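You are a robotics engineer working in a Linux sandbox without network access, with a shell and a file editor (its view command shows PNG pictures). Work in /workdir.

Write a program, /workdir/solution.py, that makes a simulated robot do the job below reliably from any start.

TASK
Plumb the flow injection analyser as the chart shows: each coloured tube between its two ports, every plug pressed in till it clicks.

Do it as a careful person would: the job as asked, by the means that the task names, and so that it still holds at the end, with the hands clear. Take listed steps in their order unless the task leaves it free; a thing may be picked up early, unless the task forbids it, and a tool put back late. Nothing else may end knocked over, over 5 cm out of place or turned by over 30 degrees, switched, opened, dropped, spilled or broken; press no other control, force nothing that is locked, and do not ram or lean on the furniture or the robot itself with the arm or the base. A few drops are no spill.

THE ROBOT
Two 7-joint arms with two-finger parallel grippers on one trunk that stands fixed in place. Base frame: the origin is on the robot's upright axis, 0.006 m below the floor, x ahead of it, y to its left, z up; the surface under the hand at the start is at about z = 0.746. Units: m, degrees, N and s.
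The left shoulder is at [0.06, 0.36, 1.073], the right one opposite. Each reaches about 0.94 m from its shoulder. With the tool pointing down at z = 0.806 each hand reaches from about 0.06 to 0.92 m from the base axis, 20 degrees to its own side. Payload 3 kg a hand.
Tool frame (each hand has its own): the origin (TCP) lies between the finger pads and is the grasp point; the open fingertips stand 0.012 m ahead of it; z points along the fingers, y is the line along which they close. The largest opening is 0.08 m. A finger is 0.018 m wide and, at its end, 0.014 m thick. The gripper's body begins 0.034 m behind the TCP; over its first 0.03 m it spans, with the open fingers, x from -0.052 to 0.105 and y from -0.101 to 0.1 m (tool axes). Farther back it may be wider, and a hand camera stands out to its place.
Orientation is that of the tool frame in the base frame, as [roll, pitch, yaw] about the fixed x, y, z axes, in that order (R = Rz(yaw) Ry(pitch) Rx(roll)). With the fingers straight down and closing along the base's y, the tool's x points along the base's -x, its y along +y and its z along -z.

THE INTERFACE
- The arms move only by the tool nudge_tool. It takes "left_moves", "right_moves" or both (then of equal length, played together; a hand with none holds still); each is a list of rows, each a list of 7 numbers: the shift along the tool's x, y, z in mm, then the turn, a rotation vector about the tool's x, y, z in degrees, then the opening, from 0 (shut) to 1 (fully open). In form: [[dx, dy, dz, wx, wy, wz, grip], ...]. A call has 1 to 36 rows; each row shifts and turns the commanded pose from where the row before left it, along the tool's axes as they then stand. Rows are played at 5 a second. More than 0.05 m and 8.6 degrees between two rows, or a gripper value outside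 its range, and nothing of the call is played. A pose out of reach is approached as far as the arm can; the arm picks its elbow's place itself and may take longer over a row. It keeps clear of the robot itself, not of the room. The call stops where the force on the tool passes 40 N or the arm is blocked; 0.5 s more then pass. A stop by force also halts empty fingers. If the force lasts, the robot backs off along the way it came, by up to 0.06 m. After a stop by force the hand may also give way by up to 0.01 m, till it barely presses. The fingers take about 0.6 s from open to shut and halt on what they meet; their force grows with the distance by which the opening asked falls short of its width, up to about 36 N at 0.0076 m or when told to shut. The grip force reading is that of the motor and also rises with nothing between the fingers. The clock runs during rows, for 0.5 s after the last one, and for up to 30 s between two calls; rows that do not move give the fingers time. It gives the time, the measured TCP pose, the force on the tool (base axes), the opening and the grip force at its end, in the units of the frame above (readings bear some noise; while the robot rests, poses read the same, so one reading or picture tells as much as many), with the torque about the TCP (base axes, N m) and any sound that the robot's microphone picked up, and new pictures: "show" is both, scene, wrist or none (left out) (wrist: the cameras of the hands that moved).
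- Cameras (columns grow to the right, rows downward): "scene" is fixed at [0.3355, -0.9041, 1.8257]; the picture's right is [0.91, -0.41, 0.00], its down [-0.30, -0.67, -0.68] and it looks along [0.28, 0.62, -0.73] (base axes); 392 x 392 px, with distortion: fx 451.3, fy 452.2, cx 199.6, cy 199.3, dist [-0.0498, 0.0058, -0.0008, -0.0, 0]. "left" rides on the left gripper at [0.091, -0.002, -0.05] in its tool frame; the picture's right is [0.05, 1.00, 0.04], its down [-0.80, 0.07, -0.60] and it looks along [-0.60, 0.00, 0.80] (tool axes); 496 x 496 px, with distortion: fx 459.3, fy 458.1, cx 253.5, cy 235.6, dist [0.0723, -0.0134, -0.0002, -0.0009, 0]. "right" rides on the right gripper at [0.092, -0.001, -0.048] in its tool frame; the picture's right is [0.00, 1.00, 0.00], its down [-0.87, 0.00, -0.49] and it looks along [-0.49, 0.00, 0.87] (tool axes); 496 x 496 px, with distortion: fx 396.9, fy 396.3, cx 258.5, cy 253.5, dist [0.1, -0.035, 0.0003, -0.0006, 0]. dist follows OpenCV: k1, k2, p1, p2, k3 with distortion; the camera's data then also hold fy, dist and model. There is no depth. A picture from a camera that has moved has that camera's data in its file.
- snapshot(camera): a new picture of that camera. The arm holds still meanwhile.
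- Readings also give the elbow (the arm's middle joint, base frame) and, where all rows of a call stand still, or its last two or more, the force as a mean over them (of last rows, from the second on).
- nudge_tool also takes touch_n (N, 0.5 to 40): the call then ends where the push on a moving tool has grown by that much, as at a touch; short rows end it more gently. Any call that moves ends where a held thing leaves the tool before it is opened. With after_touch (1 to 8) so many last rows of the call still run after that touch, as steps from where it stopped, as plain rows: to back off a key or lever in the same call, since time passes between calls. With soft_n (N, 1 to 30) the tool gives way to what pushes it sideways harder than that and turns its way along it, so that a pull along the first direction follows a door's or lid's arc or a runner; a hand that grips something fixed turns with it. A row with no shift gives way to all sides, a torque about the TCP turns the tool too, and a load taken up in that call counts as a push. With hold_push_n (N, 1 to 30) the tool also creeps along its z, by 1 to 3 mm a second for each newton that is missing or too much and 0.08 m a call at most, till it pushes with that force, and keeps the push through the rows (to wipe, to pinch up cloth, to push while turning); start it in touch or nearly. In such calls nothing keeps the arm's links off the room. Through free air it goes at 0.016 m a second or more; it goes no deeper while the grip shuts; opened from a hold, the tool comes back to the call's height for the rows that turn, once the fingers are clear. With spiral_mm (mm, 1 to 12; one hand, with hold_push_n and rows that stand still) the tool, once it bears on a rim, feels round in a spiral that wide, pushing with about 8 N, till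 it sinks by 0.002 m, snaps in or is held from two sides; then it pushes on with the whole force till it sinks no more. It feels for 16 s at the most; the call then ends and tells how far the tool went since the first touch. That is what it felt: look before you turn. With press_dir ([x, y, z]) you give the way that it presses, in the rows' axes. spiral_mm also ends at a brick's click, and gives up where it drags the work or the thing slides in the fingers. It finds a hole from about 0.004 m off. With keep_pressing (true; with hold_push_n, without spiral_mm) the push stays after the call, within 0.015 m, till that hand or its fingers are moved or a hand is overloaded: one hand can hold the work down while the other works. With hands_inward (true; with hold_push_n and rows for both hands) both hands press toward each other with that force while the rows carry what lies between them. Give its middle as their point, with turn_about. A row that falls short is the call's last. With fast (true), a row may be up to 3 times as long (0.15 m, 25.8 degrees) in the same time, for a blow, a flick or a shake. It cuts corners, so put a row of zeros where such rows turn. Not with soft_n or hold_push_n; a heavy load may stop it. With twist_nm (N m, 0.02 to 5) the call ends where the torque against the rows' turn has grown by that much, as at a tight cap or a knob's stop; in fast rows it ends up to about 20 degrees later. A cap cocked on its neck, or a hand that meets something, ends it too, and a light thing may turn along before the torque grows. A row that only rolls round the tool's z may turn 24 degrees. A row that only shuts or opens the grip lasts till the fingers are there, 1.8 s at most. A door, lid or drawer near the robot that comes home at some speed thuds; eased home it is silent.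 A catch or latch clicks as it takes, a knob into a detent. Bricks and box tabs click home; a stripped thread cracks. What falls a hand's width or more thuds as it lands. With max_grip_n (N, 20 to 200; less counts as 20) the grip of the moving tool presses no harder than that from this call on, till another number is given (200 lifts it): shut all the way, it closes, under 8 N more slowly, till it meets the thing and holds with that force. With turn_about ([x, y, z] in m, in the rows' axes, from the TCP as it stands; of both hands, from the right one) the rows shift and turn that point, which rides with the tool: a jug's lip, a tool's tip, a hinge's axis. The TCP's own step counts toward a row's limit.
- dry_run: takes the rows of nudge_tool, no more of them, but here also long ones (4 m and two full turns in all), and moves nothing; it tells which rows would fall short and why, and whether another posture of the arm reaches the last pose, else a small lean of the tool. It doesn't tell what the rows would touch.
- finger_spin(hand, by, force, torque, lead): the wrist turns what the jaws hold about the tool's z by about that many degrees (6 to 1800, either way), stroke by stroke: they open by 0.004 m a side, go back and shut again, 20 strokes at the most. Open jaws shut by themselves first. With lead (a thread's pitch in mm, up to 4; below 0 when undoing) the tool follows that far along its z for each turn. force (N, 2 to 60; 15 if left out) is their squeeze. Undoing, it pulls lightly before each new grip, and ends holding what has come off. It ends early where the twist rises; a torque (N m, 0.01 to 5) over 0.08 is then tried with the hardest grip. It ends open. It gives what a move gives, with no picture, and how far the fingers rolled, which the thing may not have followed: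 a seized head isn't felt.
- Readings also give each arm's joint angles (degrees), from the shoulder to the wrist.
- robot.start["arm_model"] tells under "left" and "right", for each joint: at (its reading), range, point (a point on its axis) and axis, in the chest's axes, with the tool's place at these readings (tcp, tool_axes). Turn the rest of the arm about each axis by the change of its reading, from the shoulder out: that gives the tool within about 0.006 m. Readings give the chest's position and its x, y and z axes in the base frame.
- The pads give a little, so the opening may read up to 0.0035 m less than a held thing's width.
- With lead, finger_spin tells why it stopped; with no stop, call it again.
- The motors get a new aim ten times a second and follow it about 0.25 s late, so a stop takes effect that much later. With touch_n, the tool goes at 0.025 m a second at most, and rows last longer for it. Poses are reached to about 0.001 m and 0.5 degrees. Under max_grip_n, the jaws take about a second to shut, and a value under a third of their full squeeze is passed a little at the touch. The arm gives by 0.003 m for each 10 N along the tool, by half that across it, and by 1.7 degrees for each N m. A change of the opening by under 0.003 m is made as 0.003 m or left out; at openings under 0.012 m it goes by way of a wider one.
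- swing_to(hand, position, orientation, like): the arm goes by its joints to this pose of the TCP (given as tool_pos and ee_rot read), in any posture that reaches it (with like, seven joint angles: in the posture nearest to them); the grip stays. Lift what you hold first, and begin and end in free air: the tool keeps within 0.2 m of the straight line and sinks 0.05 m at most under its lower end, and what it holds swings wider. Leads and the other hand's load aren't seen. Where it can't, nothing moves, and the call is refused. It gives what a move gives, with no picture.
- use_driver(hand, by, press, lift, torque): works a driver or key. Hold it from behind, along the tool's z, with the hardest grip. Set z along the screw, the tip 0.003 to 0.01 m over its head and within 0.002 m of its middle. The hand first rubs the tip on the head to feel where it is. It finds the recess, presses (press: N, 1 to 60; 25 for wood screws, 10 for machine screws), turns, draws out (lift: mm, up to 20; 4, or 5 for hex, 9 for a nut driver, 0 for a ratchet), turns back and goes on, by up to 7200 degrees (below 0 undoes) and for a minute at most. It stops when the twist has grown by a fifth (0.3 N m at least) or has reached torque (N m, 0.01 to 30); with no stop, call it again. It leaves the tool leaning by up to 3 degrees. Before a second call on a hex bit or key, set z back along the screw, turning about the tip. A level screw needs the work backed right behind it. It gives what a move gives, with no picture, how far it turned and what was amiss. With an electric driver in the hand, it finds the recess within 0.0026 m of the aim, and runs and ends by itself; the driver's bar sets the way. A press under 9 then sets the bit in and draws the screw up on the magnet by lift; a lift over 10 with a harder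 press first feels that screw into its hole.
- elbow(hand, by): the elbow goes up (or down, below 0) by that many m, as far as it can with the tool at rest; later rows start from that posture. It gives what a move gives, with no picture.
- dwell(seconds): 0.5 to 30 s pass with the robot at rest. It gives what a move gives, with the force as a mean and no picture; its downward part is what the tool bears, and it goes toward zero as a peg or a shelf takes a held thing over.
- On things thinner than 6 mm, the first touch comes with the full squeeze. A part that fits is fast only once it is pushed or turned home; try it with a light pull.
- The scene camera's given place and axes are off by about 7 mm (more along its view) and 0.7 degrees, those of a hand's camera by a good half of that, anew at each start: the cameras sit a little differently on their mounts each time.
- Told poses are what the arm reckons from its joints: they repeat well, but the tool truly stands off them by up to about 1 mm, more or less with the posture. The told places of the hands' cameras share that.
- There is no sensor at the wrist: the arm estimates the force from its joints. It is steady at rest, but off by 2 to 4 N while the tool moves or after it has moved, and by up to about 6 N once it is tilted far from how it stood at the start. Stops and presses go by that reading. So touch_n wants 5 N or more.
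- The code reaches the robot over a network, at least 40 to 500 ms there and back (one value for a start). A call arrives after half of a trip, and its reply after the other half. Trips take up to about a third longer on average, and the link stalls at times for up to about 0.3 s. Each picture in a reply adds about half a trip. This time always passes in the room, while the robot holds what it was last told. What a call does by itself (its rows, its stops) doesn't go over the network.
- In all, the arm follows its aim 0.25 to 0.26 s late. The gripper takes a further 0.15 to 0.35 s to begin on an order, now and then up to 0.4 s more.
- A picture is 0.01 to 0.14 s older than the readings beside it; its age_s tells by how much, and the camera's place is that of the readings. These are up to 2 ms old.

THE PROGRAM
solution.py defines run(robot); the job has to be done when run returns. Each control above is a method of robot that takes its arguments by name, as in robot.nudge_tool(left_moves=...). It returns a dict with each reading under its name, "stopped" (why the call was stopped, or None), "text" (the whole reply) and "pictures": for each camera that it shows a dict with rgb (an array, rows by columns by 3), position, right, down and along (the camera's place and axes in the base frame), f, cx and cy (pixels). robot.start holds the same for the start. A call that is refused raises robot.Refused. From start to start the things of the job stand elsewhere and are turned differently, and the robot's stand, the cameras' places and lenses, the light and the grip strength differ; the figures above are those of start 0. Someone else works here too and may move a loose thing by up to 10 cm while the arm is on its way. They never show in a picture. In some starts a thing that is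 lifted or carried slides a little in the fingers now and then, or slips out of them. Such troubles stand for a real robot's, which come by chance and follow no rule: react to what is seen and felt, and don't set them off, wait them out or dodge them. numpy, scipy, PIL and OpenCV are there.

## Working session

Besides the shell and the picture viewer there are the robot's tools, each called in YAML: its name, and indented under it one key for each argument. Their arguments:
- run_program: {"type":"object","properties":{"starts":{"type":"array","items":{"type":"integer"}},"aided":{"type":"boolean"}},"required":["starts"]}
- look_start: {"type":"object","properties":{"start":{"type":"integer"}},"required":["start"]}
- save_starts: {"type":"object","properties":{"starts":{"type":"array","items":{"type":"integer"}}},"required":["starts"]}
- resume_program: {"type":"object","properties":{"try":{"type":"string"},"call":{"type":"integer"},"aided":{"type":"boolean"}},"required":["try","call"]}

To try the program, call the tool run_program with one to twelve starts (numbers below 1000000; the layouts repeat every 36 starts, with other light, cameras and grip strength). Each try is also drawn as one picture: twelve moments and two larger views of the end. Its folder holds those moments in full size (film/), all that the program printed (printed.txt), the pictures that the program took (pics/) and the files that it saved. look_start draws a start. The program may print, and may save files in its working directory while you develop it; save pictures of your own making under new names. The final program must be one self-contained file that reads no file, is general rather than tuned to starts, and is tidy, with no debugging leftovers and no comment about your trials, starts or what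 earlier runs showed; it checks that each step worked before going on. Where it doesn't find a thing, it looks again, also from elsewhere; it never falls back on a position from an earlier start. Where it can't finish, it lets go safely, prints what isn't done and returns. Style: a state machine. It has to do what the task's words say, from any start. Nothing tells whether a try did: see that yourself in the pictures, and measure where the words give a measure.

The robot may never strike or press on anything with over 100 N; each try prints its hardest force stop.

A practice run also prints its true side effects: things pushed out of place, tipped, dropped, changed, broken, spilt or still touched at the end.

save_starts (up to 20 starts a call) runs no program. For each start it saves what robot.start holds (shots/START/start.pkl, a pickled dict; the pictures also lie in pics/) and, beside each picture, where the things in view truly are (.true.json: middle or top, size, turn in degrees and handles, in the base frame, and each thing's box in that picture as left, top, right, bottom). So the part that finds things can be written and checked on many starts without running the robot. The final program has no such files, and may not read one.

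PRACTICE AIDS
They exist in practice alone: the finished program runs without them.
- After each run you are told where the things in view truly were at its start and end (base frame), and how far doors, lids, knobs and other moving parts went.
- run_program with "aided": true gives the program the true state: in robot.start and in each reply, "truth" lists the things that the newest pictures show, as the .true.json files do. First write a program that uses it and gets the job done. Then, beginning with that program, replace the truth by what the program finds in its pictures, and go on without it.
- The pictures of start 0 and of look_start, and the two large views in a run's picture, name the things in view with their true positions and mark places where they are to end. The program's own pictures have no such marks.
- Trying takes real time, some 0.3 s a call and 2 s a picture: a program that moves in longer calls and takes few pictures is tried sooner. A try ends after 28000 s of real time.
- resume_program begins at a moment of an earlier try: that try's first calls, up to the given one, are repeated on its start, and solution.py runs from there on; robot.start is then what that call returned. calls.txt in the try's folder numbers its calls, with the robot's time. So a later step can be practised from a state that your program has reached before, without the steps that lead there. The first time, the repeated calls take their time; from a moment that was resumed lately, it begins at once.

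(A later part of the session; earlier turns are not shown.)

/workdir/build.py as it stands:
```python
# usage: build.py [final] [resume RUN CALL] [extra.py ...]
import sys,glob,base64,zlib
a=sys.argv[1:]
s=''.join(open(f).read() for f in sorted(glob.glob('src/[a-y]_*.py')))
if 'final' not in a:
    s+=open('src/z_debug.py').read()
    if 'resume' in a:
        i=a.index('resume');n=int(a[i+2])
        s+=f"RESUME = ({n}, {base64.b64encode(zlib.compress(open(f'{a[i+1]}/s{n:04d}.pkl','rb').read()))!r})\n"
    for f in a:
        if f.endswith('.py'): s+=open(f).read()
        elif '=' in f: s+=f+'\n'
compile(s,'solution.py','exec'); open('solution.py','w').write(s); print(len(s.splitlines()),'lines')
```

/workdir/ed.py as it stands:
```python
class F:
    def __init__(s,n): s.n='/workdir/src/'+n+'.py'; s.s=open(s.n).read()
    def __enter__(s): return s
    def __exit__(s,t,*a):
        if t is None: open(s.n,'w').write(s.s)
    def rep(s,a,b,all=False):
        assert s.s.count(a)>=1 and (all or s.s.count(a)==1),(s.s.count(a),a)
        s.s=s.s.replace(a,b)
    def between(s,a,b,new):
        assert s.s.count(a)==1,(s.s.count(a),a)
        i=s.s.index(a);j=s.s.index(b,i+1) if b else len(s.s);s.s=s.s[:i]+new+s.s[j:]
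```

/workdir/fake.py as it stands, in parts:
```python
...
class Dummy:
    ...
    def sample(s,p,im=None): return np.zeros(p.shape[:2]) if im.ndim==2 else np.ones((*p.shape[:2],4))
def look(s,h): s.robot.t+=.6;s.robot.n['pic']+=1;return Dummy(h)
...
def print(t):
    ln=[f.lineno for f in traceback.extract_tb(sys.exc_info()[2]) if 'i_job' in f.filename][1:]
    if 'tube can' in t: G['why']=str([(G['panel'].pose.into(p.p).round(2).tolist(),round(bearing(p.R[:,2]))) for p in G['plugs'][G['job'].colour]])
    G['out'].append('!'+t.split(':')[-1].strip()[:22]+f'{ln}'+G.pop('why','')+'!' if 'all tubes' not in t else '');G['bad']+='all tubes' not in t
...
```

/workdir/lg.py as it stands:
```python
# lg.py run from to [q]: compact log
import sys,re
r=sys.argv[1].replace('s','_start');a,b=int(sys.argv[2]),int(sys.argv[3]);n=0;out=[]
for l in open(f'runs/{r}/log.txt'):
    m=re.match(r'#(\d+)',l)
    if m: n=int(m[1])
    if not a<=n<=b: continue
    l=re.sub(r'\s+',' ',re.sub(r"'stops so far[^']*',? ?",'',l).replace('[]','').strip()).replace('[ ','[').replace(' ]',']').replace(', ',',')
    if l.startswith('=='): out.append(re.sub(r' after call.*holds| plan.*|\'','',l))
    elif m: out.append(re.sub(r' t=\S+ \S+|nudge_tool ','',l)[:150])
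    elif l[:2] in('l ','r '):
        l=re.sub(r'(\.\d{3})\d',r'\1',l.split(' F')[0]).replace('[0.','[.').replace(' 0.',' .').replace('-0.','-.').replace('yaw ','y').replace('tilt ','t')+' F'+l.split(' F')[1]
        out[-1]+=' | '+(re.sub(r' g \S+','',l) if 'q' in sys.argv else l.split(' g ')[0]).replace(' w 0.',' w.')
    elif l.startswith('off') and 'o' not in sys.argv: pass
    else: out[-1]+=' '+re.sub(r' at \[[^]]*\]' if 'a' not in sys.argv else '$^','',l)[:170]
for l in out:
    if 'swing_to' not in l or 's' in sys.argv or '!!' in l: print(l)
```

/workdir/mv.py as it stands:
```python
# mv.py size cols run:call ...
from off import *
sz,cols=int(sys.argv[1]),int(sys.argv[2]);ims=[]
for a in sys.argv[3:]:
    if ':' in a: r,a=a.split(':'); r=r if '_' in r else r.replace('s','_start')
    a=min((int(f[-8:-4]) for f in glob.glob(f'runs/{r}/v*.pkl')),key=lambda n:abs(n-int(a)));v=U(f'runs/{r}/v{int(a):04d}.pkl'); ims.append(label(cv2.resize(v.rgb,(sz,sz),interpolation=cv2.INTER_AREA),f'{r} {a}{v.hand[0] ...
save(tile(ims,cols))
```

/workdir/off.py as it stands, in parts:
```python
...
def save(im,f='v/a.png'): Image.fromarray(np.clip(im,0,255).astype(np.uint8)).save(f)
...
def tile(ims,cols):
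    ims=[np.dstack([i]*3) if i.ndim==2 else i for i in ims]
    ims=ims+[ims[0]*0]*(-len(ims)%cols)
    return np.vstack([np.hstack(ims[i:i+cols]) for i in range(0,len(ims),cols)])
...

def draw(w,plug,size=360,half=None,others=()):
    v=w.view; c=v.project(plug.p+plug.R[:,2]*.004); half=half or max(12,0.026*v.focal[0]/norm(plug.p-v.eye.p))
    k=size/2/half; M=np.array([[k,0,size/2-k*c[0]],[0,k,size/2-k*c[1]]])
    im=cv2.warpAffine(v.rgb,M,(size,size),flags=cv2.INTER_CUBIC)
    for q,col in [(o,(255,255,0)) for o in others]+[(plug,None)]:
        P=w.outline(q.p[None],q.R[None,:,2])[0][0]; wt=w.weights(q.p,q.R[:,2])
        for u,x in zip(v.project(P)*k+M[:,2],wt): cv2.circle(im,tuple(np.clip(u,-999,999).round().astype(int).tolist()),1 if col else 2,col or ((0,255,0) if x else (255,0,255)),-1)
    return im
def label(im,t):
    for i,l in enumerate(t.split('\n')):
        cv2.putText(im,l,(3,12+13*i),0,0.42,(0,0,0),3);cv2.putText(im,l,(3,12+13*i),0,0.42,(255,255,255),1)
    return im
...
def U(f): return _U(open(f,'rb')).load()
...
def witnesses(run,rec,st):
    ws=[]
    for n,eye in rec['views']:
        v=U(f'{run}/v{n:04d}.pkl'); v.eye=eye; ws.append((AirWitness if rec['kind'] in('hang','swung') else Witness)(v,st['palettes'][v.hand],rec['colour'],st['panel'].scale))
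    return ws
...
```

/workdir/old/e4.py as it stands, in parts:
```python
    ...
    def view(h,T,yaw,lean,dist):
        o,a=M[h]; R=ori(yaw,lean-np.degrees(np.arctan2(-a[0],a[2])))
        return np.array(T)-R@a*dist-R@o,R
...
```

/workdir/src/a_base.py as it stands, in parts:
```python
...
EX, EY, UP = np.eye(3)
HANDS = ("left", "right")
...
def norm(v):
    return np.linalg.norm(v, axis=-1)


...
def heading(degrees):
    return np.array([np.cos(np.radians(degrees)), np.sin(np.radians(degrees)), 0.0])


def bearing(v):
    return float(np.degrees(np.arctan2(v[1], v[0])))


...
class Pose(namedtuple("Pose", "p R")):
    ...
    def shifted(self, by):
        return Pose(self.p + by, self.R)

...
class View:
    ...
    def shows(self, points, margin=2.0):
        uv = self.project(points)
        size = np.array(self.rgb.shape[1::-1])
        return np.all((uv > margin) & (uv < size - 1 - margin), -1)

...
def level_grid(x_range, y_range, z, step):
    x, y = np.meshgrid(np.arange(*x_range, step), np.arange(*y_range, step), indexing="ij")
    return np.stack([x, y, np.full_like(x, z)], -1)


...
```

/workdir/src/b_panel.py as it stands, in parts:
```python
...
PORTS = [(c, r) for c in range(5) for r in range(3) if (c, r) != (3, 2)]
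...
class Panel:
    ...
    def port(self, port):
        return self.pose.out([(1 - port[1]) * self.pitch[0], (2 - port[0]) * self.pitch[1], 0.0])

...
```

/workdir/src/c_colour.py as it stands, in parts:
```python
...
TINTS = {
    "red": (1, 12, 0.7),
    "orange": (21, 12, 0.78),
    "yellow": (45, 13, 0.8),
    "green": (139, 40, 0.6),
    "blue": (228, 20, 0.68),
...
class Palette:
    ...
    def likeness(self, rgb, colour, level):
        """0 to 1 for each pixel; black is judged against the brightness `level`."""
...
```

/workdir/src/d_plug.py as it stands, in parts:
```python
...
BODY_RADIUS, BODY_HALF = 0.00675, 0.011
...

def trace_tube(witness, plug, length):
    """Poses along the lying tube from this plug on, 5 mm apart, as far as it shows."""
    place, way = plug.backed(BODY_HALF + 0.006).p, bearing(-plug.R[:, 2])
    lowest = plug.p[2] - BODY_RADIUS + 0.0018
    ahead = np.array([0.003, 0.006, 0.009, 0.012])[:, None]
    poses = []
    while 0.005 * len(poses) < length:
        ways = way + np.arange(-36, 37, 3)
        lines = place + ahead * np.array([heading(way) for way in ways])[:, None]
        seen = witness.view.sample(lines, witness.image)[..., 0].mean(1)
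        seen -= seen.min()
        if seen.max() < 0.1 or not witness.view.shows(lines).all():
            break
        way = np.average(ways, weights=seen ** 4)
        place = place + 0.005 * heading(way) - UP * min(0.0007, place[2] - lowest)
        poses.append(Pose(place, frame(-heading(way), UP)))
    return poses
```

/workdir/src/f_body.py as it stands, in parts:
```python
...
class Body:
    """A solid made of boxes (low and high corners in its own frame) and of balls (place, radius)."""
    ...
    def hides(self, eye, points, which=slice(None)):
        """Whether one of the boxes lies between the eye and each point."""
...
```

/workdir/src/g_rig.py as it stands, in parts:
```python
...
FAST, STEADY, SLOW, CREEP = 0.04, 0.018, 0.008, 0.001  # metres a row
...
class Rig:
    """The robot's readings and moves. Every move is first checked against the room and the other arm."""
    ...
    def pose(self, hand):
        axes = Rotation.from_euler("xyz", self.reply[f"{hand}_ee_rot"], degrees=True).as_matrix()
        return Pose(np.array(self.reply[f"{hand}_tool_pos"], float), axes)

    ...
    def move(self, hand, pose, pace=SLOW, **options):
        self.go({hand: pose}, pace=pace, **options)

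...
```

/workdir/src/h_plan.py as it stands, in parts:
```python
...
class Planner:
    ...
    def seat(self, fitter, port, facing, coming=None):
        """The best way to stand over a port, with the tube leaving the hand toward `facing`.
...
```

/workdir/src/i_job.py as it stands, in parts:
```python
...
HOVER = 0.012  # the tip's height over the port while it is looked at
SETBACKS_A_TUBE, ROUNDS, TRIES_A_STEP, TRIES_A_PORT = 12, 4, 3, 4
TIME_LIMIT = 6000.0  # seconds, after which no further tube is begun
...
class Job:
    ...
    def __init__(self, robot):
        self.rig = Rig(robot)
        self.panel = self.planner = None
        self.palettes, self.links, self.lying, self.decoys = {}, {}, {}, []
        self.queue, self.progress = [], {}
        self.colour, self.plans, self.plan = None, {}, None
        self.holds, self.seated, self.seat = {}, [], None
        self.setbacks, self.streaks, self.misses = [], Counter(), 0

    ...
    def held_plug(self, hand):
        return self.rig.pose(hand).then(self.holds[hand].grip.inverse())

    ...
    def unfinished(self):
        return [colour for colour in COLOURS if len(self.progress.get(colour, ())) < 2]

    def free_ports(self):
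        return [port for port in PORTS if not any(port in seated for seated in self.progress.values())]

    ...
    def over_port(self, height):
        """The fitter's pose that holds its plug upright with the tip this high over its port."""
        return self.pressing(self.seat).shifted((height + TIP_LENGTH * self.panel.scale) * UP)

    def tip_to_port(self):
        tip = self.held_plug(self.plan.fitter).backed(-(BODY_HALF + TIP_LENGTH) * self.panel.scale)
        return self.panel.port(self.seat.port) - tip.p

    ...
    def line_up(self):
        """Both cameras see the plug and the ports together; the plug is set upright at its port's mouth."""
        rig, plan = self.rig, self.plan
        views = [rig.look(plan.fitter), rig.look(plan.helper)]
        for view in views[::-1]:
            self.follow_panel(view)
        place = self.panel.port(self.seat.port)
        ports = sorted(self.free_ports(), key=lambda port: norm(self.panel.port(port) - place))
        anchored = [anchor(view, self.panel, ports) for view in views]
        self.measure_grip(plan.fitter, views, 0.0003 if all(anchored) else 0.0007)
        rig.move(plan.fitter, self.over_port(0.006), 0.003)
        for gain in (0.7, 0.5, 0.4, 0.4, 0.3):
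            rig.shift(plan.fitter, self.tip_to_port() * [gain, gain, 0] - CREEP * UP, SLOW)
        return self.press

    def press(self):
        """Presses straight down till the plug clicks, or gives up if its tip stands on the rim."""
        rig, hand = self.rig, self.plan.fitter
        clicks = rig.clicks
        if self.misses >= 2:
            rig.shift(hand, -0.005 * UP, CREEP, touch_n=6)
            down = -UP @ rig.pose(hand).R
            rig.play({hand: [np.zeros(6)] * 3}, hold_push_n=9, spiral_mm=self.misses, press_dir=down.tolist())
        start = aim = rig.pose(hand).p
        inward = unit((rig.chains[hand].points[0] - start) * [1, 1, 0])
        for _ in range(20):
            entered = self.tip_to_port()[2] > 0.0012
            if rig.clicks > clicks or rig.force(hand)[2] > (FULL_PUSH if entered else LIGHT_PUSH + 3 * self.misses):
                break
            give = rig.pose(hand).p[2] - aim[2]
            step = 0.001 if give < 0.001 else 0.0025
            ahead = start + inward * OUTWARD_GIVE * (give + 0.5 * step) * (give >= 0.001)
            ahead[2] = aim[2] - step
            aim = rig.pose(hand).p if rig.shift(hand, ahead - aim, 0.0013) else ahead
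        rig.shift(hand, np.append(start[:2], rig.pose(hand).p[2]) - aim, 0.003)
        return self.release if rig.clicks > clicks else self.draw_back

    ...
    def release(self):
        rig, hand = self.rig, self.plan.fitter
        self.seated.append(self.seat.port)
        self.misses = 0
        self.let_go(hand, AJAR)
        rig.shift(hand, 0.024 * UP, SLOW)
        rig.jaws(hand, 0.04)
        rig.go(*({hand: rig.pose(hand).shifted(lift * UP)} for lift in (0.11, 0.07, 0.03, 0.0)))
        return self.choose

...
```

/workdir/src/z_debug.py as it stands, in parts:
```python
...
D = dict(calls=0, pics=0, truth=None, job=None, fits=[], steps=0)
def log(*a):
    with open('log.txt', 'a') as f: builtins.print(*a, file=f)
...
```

View /workdir/v/a.png

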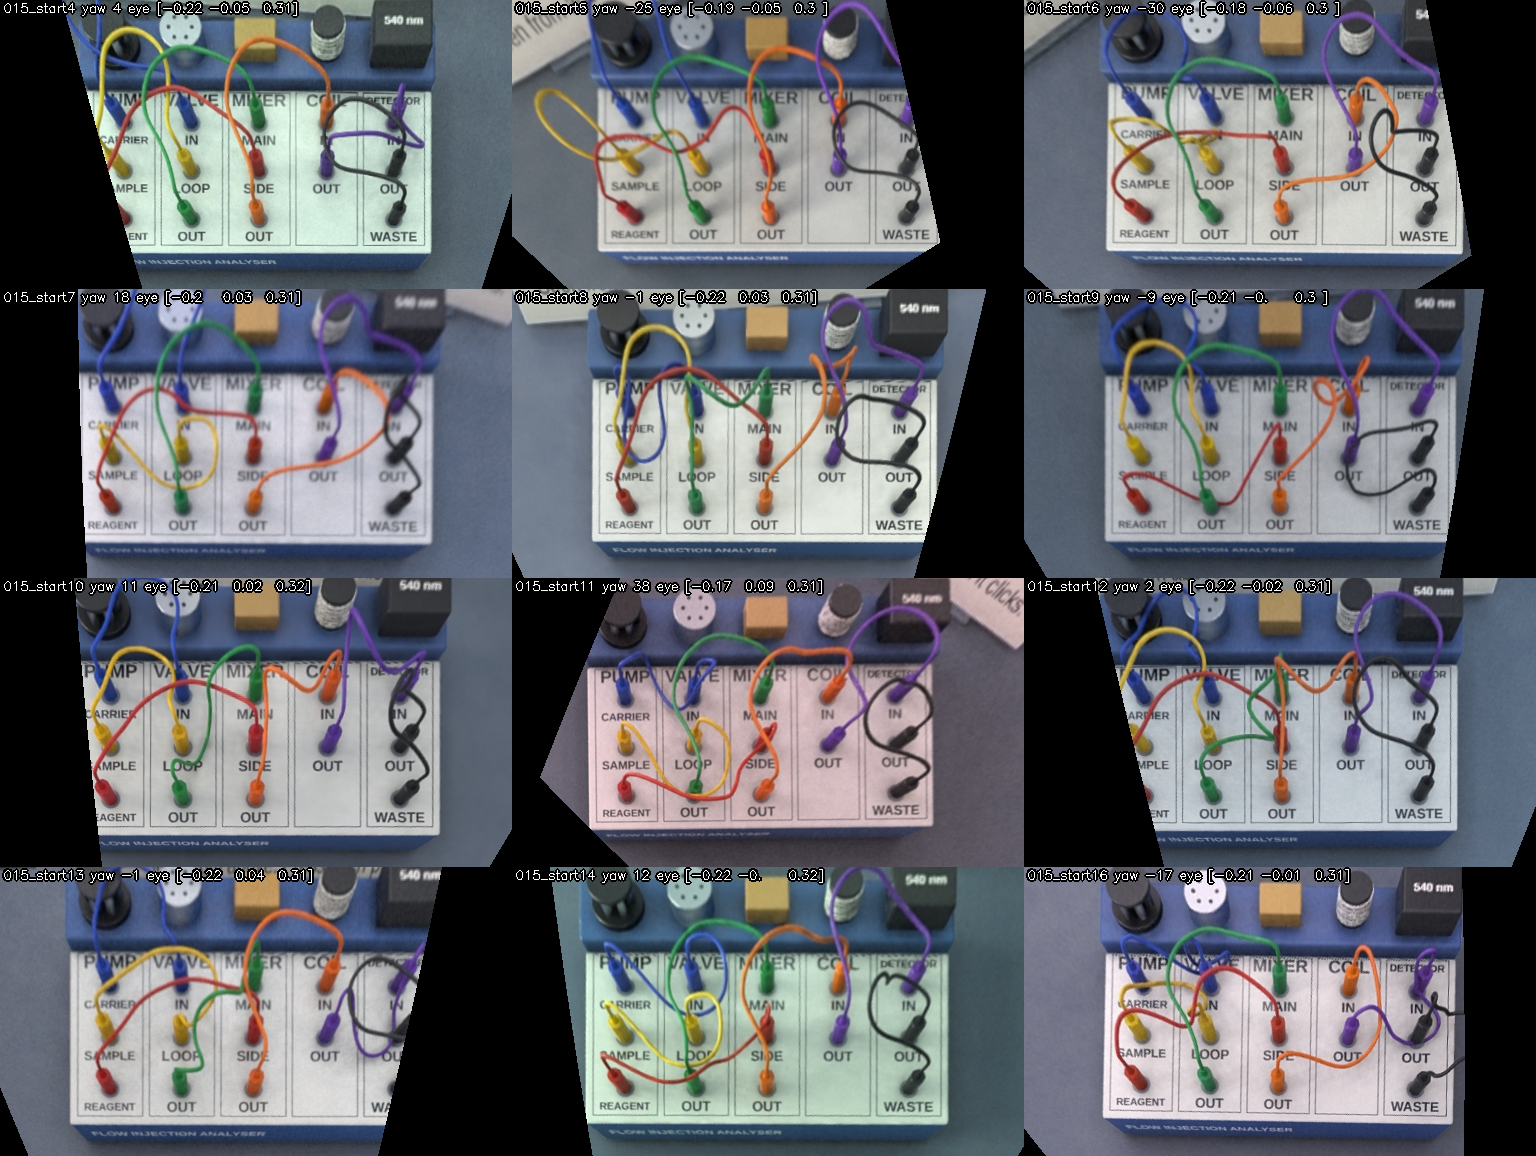

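```bash
cd /workdir && cat > t_cross.py <<'E'
from off import *
def cross(views,palettes,colours,plug,port,scale):
    height=plug.p[2]-BODY_HALF*scale-port[2]
    disc=level_grid((-.009,.0091),(-.009,.0091),0,.001).reshape(-1,3); disc=disc[norm(disc)<.0085]
    space=port+disc+np.multiply.outer(np.arange(.0015,height,.001),UP)[:,None]
    body=Body(plug,[scale*np.outer([-1,1],[.85*BODY_RADIUS,.85*BODY_RADIUS,BODY_HALF])])
    seen,unknown=[],[]
    for v in views:
        like={c:palettes[v.hand].likeness(cv2.GaussianBlur(v.rgb.astype(np.float32),(0,0),.7),c,0) for c in TINTS}
        like={c:v.sample(space,l)*v.shows(space)>.5 for c,l in like.items()}
        hid=np.any([b.hides(v.eye.p,space.reshape(-1,3)) for b in (*v.bodies,body)],0).reshape(space.shape[:2])
        seen.append([like[c]&~hid for c in colours]); unknown.append(hid|~v.shows(space)|np.any(list(like.values()),0))
    seen=np.array(seen)
    one=seen.any(0)&np.all(unknown,0); both=seen.all(0); own=seen[0]&np.all(unknown,0)
    return one.sum((1,2)),both.sum((1,2)),own.sum((1,2)),space,own.any(0)
if __name__=='__main__':
  ims=[];N=0
  for r in sorted(glob.glob('runs/'+sys.argv[1]),key=lambda s:int(s.split('start')[1])):
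    fits=U(r+'/fits.pkl'); ss=sorted(int(f[-8:-4]) for f in glob.glob(r+'/s[0-9]*.pkl'))
    for rec in fits:
        if rec['state']!='line_up': continue
        n=rec['views'][0][0]; d,_=U(f"{r}/s{min(s for s in ss if s>n):04d}.pkl"); P=d['panel']; N+=1
        ws=witnesses(r,rec,d); cols=[c for c in TINTS if d['progress'].get(c) and c!=rec['colour']]
        if not cols: continue
        one,both,own,space,m=cross([w.view for w in ws],d['palettes'],cols,rec['guess'],P.port(d['seat'].port),P.scale)
        if one.max()>3:
            k=one.argmax(); print(r[5:],n,rec['colour'],cols[k],one[k],'both',both[k],'own',own[k],(1000*(space[m].mean(0)-P.port(d['seat'].port))).round() if m.any() else '')
            ims+=[label(draw(w,rec['guess'].shifted(-.008*UP),200,.035*w.view.focal[0]/norm(w.view.eye.p-rec['guess'].p))[::-1,::-1].copy(),f'{r[14:]} {n} {cols[k]}\n{one[k]} {both[k]} {own[k]}') for w in ws]
  print(N); save(tile(ims[:64],8))
E
sed -i 's/^def draw(w,plug,size=360,half=None,others=()):/def draw(w,plug,size=360,half=None,others=(),dots=True):/; s/^    for q,col in \[(o,(255,255,0))/    if not dots: return im\n&/' off.py; sed -i "s/rec\['guess'\].p))\[::-1/rec['guess'].p),dots=False)[::-1/" t_cross.py; time python t_cross.py '015*'
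```

```text
015_start4 413 green red 410 both 0 own 0 
015_start4 534 orange red 95 both 0 own 0 
015_start4 574 orange red 27 both 0 own 0 
015_start4 751 black purple 6 both 0 own 0 
015_start5 416 green red 78 both 0 own 0 
015_start5 541 orange red 185 both 2 own 155 [-1. -2. 18.]
015_start5 579 orange red 31 both 0 own 31 [-3. -6. 18.]
015_start5 652 purple blue 75 both 0 own 0 
015_start5 689 purple orange 377 both 0 own 0 
015_start5 705 purple orange 274 both 0 own 0 
015_start6 531 green red 123 both 0 own 0 
015_start6 767 purple blue 108 both 0 own 0 
015_start7 300 red yellow 303 both 0 own 0 
015_start7 406 green blue 232 both 0 own 0 
015_start7 443 green red 201 both 0 own 0 
015_start7 623 purple orange 183 both 0 own 0 
015_start7 740 black purple 203 both 0 own 0 
015_start8 211 yellow blue 152 both 0 own 5 [-7. -3. 20.]
015_start8 463 green yellow 15 both 0 own 0 
015_start8 678 purple orange 284 both 0 own 284 [-5. -4. 10.]
015_start8 746 black orange 84 both 0 own 0 
015_start9 455 green yellow 488 both 0 own 0 
015_start9 492 green red 171 both 171 own 171 [5. 2. 6.]
015_start10 417 green blue 395 both 0 own 0 
015_start10 537 orange red 5 both 0 own 5 [-6.  2. 20.]
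015_start10 648 purple orange 50 both 0 own 0 
015_start11 486 green yellow 447 both 327 own 357 [-1.  1. 16.]
015_start11 510 green yellow 615 both 234 own 292 [-0.  0. 17.]
015_start11 527 green yellow 802 both 48 own 88 [-3. -2. 14.]
015_start11 549 green yellow 702 both 277 own 291 [-1.  0. 16.]
015_start11 670 orange yellow 282 both 0 own 0 
015_start11 898 black orange 386 both 0 own 0 
015_start11 914 black orange 340 both 0 own 0 
015_start11 928 black orange 343 both 0 own 0 
015_start11 945 black orange 301 both 0 own 0 
015_start11 984 black purple 11 both 0 own 0 
015_start12 704 purple orange 451 both 0 own 0 
015_start12 741 purple green 21 both 0 own 0 
015_start13 467 green red 74 both 0 own 0 
015_start13 546 orange green 364 both 0 own 0 
015_start13 584 orange green 35 both 0 own 0 
015_start13 688 purple orange 348 both 0 own 0 
015_start13 727 purple orange 38 both 0 own 0 
015_start13 798 black purple 138 both 111 own 111 [0. 1. 6.]
015_start13 821 black purple 131 both 131 own 131 [0. 1. 4.]
015_start13 836 black purple 133 both 133 own 133 [0. 1. 4.]
015_start13 858 black purple 125 both 125 own 125 [0. 3. 3.]
015_start13 887 black purple 125 both 125 own 125 [1. 2. 2.]
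015_start14 188 yellow blue 12 both 0 own 12 [ 6.  5. 20.]
015_start14 486 green red 6 both 0 own 6 [ 1. -8. 20.]
015_start16 512 green red 317 both 0 own 0 
015_start16 940 black purple 317 both 68 own 68 [-4. -4. 16.]
015_start16 977 black purple 461 both 76 own 84 [-4. -4. 16.]
015_start16 1044 black purple 344 both 77 own 77 [-5. -3. 12.]
015_start16 1107 black purple 317 both 91 own 96 [-5. -3. 13.]
015_start16 1238 black purple 191 both 57 own 111 [-3. -1.  6.]
015_start16 1299 black purple 85 both 81 own 85 [-1. -2.  5.]
015_start16 1368 black purple 44 both 41 own 44 [-1. -2.  4.]
194
real	1m0.499s
user	0m59.926s
sys	0m0.301s
```

View /workdir/v/a.png

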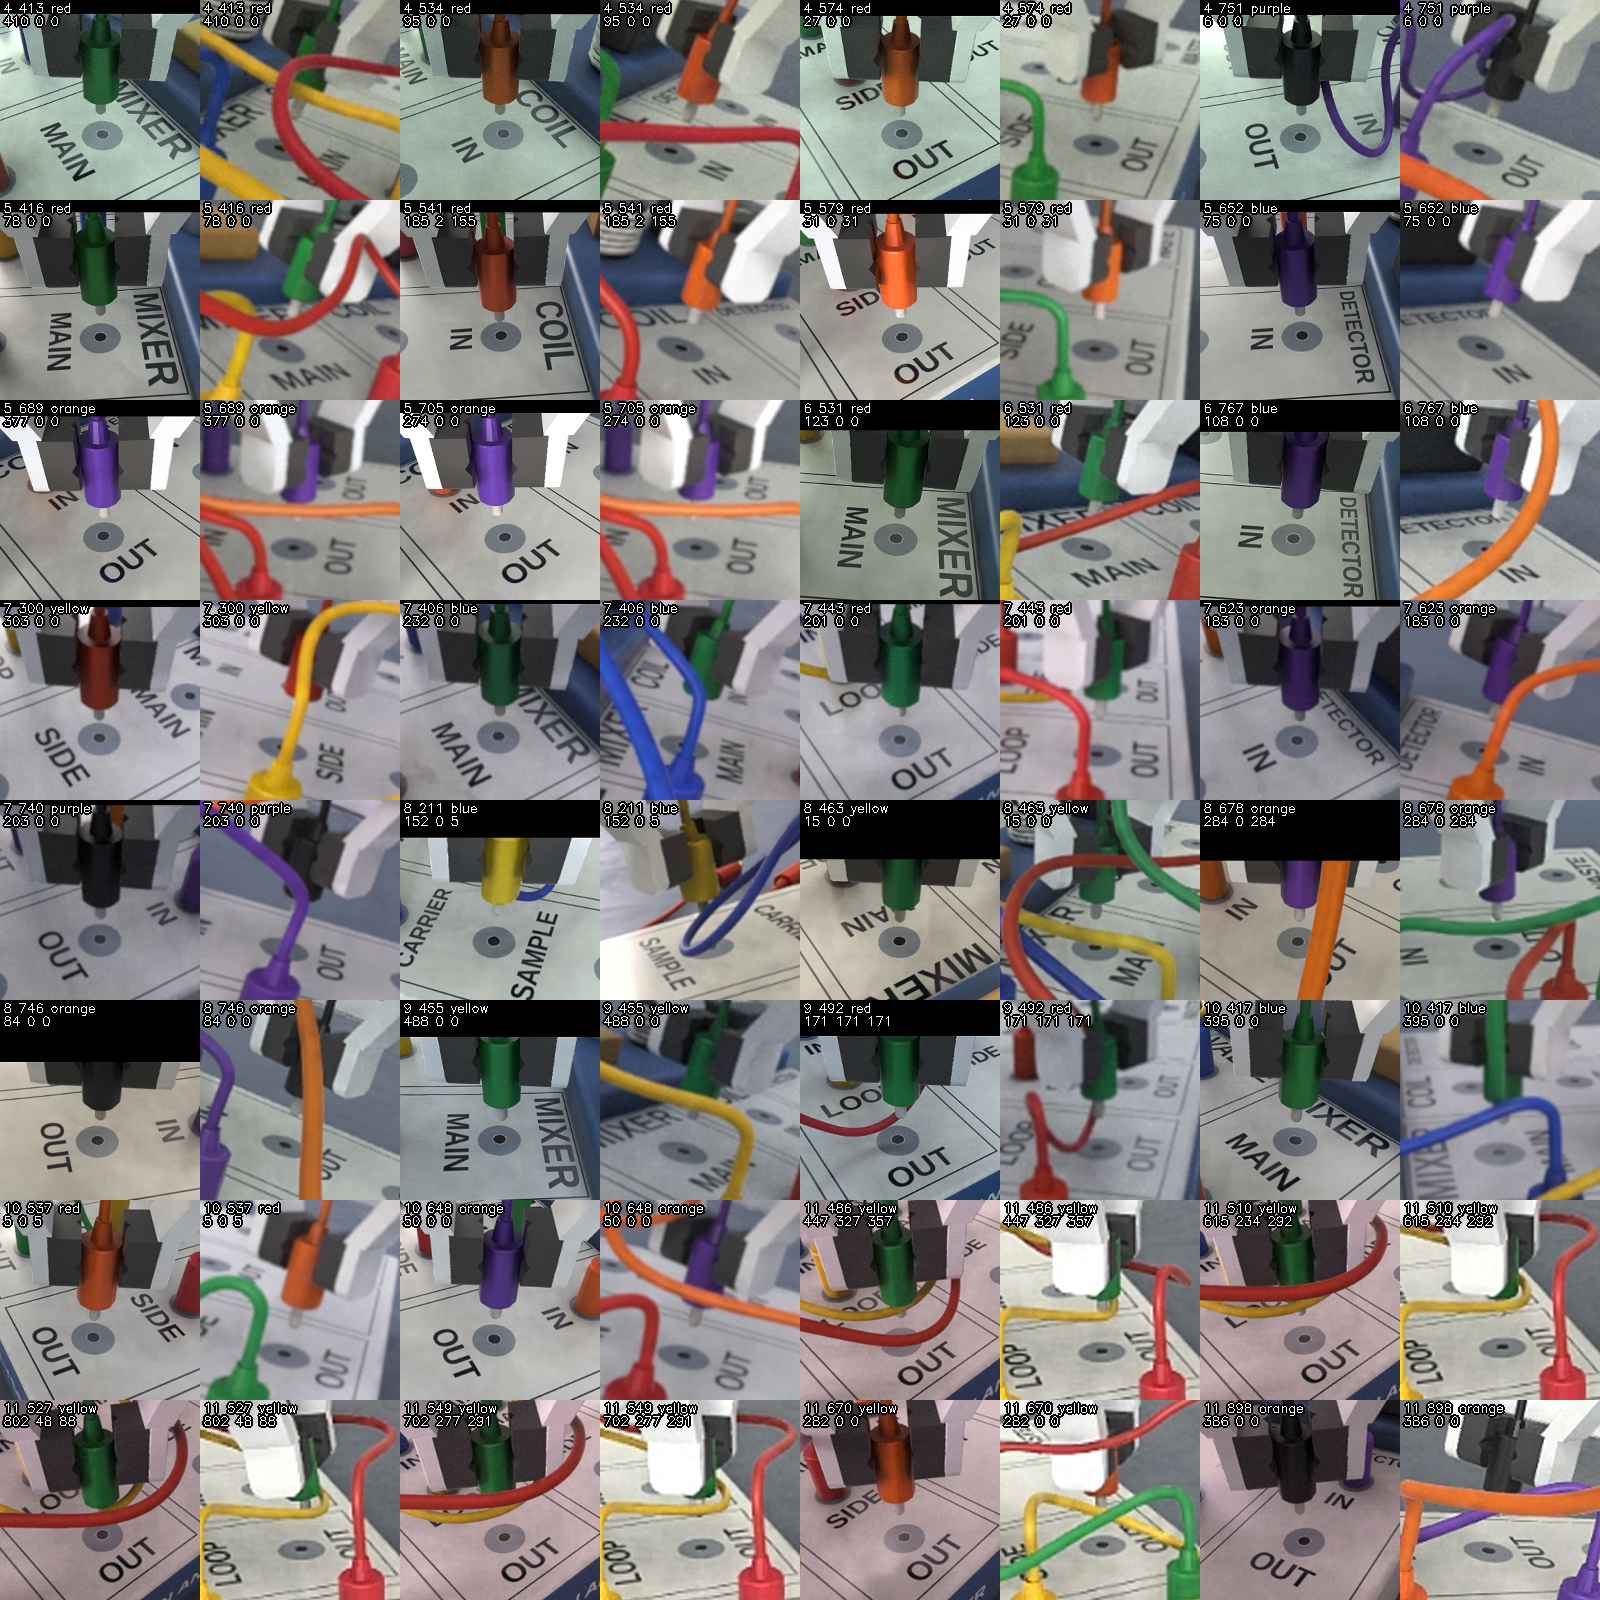

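```bash
cd /workdir && cp -r src old/src_015b && cat > e1.py <<'E'
from ed import F
with F('d_plug') as f:
    f.rep('''def trace_tube(''','''def find_crossing(witnesses, port, plug):
    """The level direction in which to push away a tube that these views show between port and plug; or None."""
    disc = level_grid((-0.009, 0.01), (-0.009, 0.01), 0.0, 0.001)
    heights = np.arange(0.0015, max(plug.p[2] - BODY_HALF - port[2], 0.005), 0.001)
    space = port + disc[norm(disc) < BODY_RADIUS + 0.002] + np.outer(heights, UP)[:, None]
    filled = np.all([witness.view.sample(space, witness.image)[..., 0] * witness.view.shows(space) > 0.5
                     for witness in witnesses], axis=0)
    if filled.sum() < 15:
        return None
    offsets = (space[filled] - port)[:, :2]
    across = np.linalg.eigh(np.cov(offsets.T))[1][:, 0]
    return bearing(across * np.copysign(1, across @ offsets.mean(0)))


def trace_tube(''')
with F('i_job') as f:
    f.rep('''        rig.move(plan.fitter, self.over_port(0.006), 0.003)
''','''        for colour in set(TINTS) - set(self.unfinished()):
            away = find_crossing([self.witness(view, colour) for view in views], place, self.held_plug(plan.fitter))
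            if away is not None and len(self.strokes) < STROKES_A_PORT:
                self.strokes.append(away)
                return self.brush
        rig.move(plan.fitter, self.over_port(0.006), 0.003)
''')
    f.rep('''    def press(self):''','''    def brush(self):
        """Another tube lies over the port: the plug comes down beside it and pushes it away."""
        rig, plan = self.rig, self.plan
        place, waiting = self.panel.port(self.seat.port), rig.pose(plan.helper)
        plugs = np.reshape([self.panel.port(port) for port in PORTS if port not in self.free_ports()], (-1, 3))
        away = heading(self.strokes[-1] + (0, 180, 45, -45)[(len(self.strokes) - 1) % 4])
        for reach, height in ((0.0, 0.05), (-0.016, 0.05), (-0.016, 0.001), (0.03, 0.001), (0.0, 0.005)):
            shifts = [shift for shift in np.linspace(reach * away, 0, 9) if all(norm(plugs - place - shift) > 0.03)]
            rig.go(*({plan.fitter: self.over_port(height).shifted(shift), plan.helper: waiting.shifted(shift)}
                     for shift in shifts), pace=SLOW)
        return self.line_up

    def press(self):''')
    f.rep("TRIES_A_STEP, TRIES_A_PORT = 12, 4, 3, 4","TRIES_A_STEP, TRIES_A_PORT, STROKES_A_PORT = 12, 4, 3, 4, 6")
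    f.rep("self.setbacks, self.streaks, self.misses = [], Counter(), 0","self.setbacks, self.streaks, self.misses, self.strokes = [], Counter(), 0, []")
    f.rep("        self.misses = 0\n","        self.misses, self.strokes = 0, []\n")
E
python e1.py
cat > x2.py <<'E'
def EXPERIMENT(job):
    job.strokes = []
    return job.line_up
_go = Rig.go
def go(self, *a, **k):
    r = _go(self, *a, **k)
    if D['state'] == 'brush':
        j = D['job']; log('     brush at', (-1000 * j.tip_to_port()).round(1))
        if j.tip_to_port()[2] > -.003 and len(j.strokes) < 3: self.look('left'); self.look('right')
    return r
Rig.go = go
_fc = find_crossing
def find_crossing(*a):
    r = _fc(*a)
    if r is not None: log('     CROSSING', round(r))
    return r
STOP = lambda j, n: n in ('hand_over', 'next_tube', 'take_stock') and bool([j.rig.look(h) for h in HANDS])
E
python build.py resume runs/015_start9 491 x2.py
```

```text
2149 lines
```

resume_program:
  try: "015_start9"
  call: 491
  aided: true

```text
start 9: the program ran to its end; ended at 931 s after 51 calls; force stops 0; side effects: none; picture: runs/016_start9/film.png
truly, at the start (base frame, m): blue tube middle [0.767, -0.235, 0.747]; blue luer plug middle [0.839, -0.231, 0.751], turned -106.0 degrees; blue luer plug middle [0.826, -0.277, 0.751], turned -106.0 degrees; yellow tube middle [0.522, -0.213, 0.747]; yellow luer plug middle [0.588, -0.239, 0.751], turned -131.0 degrees; yellow luer plug middle [0.556, -0.275, 0.751], turned -131.0 degrees; red tube middle [0.715, 0.225, 0.747]; red luer plug middle [0.784, 0.246, 0.751], turned -92.0 degrees; red luer plug middle [0.782, 0.199, 0.751], turned -92.0 degrees; green tube middle [0.637, 0.282, 0.747]; green luer plug middle [0.705, 0.303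, 0.751], turned -91.0 degrees; green luer plug middle [0.703, 0.271, 0.751], turned -77.0 degrees; orange tube middle [0.509, -0.376, 0.747]; orange luer plug middle [0.556, -0.323, 0.751], turned -61.0 degrees; orange luer plug middle [0.579, -0.365, 0.751], turned -61.0 degrees; purple tube middle [0.74, 0.369, 0.747]
truly, at the end (base frame, m): blue tube middle [0.782, 0.083, 0.825]; blue luer plug middle [0.747, 0.055, 0.797], turned -114.0 degrees; blue luer plug middle [0.757, 0.12, 0.797], turned 45.0 degrees; yellow tube middle [0.741, 0.093, 0.832]; yellow luer plug middle [0.701, 0.062, 0.797], turned 167.0 degrees; yellow luer plug middle [0.711, 0.128, 0.797], turned 37.0 degrees; red tube middle [0.67, 0.063, 0.824]; red luer plug middle [0.665, 0.135, 0.797], turned 81.0 degrees; red luer plug middle [0.69, -0.003, 0.797], turned 73.0 degrees; green tube middle [0.72, 0.049, 0.831]; green luer plug middle [0.737, -0.01, 0.797], turned 146.0 degrees; green luer plug middle [0.654, 0.069, 0.798], turned 34.0 degrees; orange tube middle [0.509, -0.376, 0.747]; orange luer plug middle [0.556, -0.323, 0.751], turned -61.0 degrees; orange luer plug middle [0.579, -0.365, 0.751], turned -61.0 degrees; purple tube middle [0.74, 0.369, 0.747]
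```

```bash
cd /workdir; python lg.py 016s9 0 9999 | cut -c1-230; python mv.py 400 4 016s9:0 $(ls runs/016_start9/v*.pkl | tail -n +2 | sed 's/.*v0*\([0-9]*\).pkl/\1/')
```

```text
== green line_up {right: (rear,[0.0,0.0,-9.7],-90)}
#492 look right
#493 look left anchor True [-0.25 -0.45 0.] anchor False [0. 0. 0.] fit0 locate v[492,493] 0.69 [0.72 0.67] d=[-1.4 -0.2 0.9] lean=[0.1 -0.6] tilt 1.1 TRUE err [0.6 -0.4 -1.1] tilt 1 CROSSING 3
== green brush {right: (rear,[1.4,0.1,-10.6],-90)}
#494 5 | l [.640 .204 .923] y-90 t36.9 F[-0.9,-0.8,2.8] w.0302 | r [.653 .069 .867] y-44 t.9 F[0.0,-0.7,0.5] w.0122 brush
#495 3 | l [.624 .203 .924] y-90 t36.9 F[0.0,-1.2,1.3] w.0302 | r [.637 .069 .867] y-44 t.7 F[-2.3,-0.4,0.3] w.0122 brush
#496 7 | l [.624 .203 .924] y-90 t36.9 F[-0.1,-1.0,1.2] w.0302 | r [.637 .069 .818] y-44 t.8 F[-0.6,0.3,0.5] w.0122 brush
#497 look left
#498 look right
#499 4 | l [.655 .205 .923] y-90 t36.9 F[-1.9,-0.5,1.1] w.0302 | r [.668 .069 .817] y-44 t.3 F[-1.3,0.8,0.1] w.0122 brush
#500 look left
#501 look right
#502 2 | l [.640 .204 .923] y-90 t36.9 F[-0.8,-0.2,0.7] w.0302 | r [.653 .070 .821] y-44 t.7 F[-1.8,-0.9,0.6] w.0122 brush
== green line_up {right: (rear,[1.4,0.1,-10.6],-90)}
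#503 look right
#504 look left anchor True [-0.2 -0.02 0.] anchor True [-0.56 -0.09 0.] fit1 locate v[503,504] 0.69 [0.72 0.69] d=[1.4 -0.1 -2.1] lean=[-0.7 -0.2] tilt 1.3 TRUE err [-0.3 -0. 0.6] tilt 1
#505 1 to port [0.08 -0.66 -6.96] | r [.654 .069 .821] y-43 t1.3 F[-1.3,-0.7,-1.0] w.0122
#506 1 to port [-0.72 0.14 -5.86] | r [.655 .068 .820] y-43 t1.3 F[-1.3,-0.3,-0.3] w.0122
#507 1 to port [-0.92 0.04 -4.86] | r [.655 .068 .819] y-43 t1.3 F[-1.4,-0.1,0.3] w.0122
#508 1 to port [0.68 0.34 -3.96] | r [.653 .068 .818] y-43 t1.3 F[-1.7,0.2,0.7] w.0122
#509 1 to port [0.08 -0.46 -2.86] | r [.654 .069 .817] y-43 t1.3 F[-2.3,-1.0,0.7] w.0122
#510 1 to port [0.08 -0.16 -2.06] | r [.654 .068 .817] y-43 t1.3 F[-1.6,-1.3,1.0] w.0122
== green press {right: (rear,[-0.1,0.2,-8.5],-91)} mouth [0.6546 0.0688 0.8149]
#511 1 to port [0.54 0.3 -1.66] | r [.653 .068 .816] y-43 t1.4 F[-2.1,0.7,0.6] w.0122
#512 1 to port [0.44 0.1 -1.06] | r [.654 .068 .816] y-43 t1.4 F[-1.8,-0.1,3.3] w.0122
#513 2 to port [0.34 -0.1 -0.76] | r [.654 .068 .815] y-43 t1.4 F[-2.9,-0.5,6.0] w.0122
#514 2 to port [0.41 -0.33 -0.46] | r [.654 .068 .815] y-43 t1.5 F[-1.6,0.2,8.2] w.0122
#515 2 to port [0.54 -0.5 0.34] | r [.653 .069 .814] y-43 t1.7 F[-1.4,0.5,11.1] w.0122
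#516 2 to port [0.51 -0.6 0.34] | r [.654 .069 .814] y-43 t1.4 F[-3.3,0.9,1.3] w.0122
== green draw_back {right: (rear,[-0.1,0.2,-8.5],-91)}
#517 8 | r [.655 .068 .839] y-43 t1.3 F[-1.6,-0.9,0.5] w.0122
#518 2 | r [.654 .069 .826] y-44 t.9 F[-1.1,-1.4,0.1] w.0122
== green line_up {right: (rear,[-0.1,0.2,-8.5],-91)}
#519 look right
#520 look left anchor True [-0.35 -0.53 0.] anchor True [-0.48 -0.02 0.] fit2 locate v[519,520] 0.68 [0.7 0.66] d=[-0.5 -0.1 1.2] lean=[1.6 0.1] tilt 1.5 TRUE err [-0.8 -0.1 0.7] tilt 2
#521 2 to port [-0.42 0.32 -6.57] | r [.654 .068 .822] y-44 t1.1 F[-1.0,-0.9,-0.1] w.0122
#522 1 to port [-0.22 0.45 -5.37] | r [.654 .068 .821] y-44 t1.1 F[-0.6,-1.2,-0.2] w.0122
#523 1 to port [-0.02 0.35 -4.37] | r [.654 .068 .820] y-44 t1.1 F[-0.6,-0.8,-0.6] w.0122
#524 1 to port [0.08 -0.65 -3.17] | r [.654 .069 .819] y-44 t1.1 F[-1.5,-0.1,0.2] w.0122
#525 1 to port [-0.02 -0.55 -2.07] | r [.654 .069 .818] y-44 t1.1 F[-2.0,0.0,-0.5] w.0122
#526 1 to port [-0.72 -0.25 -1.27] | r [.654 .069 .817] y-44 t1.1 F[-2.4,-0.8,0.7] w.0122
== green press {right: (rear,[0.6,0.2,-9.7],-89)} mouth [0.6541 0.0693 0.8161]
#527 1 to port [-0.28 0.28 -0.37] | r [.654 .068 .816] y-44 t1.1 F[-1.8,-1.0,1.5] w.0122
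#528 1 to port [-0.32 0.15 -0.27] | r [.654 .069 .816] y-44 t1.1 F[-1.4,-1.2,2.5] w.0122
#529 2 to port [-0.29 -0.02 0.03] | r [.654 .069 .816] y-44 t1.3 F[0.1,0.3,5.5] w.0122
#530 2 to port [0.21 -0.62 0.83] | r [.653 .069 .815] y-44 t1.3 F[-1.8,-0.9,8.8] w.0122
#531 2 to port [0.48 -0.56 2.03] | r [.653 .069 .814] y-44 t1.4 F[-1.4,0.2,9.9] w.0122
#532 2 to port [0.51 -0.56 2.43] | r [.653 .069 .813] y-44 t1.5 F[-2.5,-0.6,13.5] w.0122
#533 2 to port [0.31 -0.46 3.13] | r [.653 .069 .813] y-44 t1.5 F[-3.8,-1.9,16.6] w.0122
#534 2 to port [0.34 -0.43 3.63] | r [.653 .069 .812] y-44 t1.7 F[-3.3,-0.5,19.0] w.0122
#535 2 ['heard: snap'] to port [0.53 -0.67 6.73] | r [.653 .069 .809] y-44 t1.9 F[0.2,1.7,16.2] w.0122
#536 4 to port [0.65 -0.65 6.73] | r [.653 .069 .809] y-44 t1.0 F[-3.4,1.1,1.1] w.0122
== green release {right: (rear,[0.6,0.2,-9.7],-89)}
#537 1 | r [.654 .069 .809] y-44 t1.0 F[-2.7,-0.7,-0.9] w.0212
#538 3 | r [.653 .069 .833] y-44 t1.0 F[-1.1,-0.4,-0.6] w.0212
#539 1 | r [.653 .069 .833] y-44 t1.0 F[-1.1,-0.5,-0.7] w.0402
#540 10 | r [.653 .069 .943] y-44 t1.0 F[-1.3,-0.6,-0.8] w.0402
== green next_tube {}
#541 look left
#542 look right END 1372.55087184906
```

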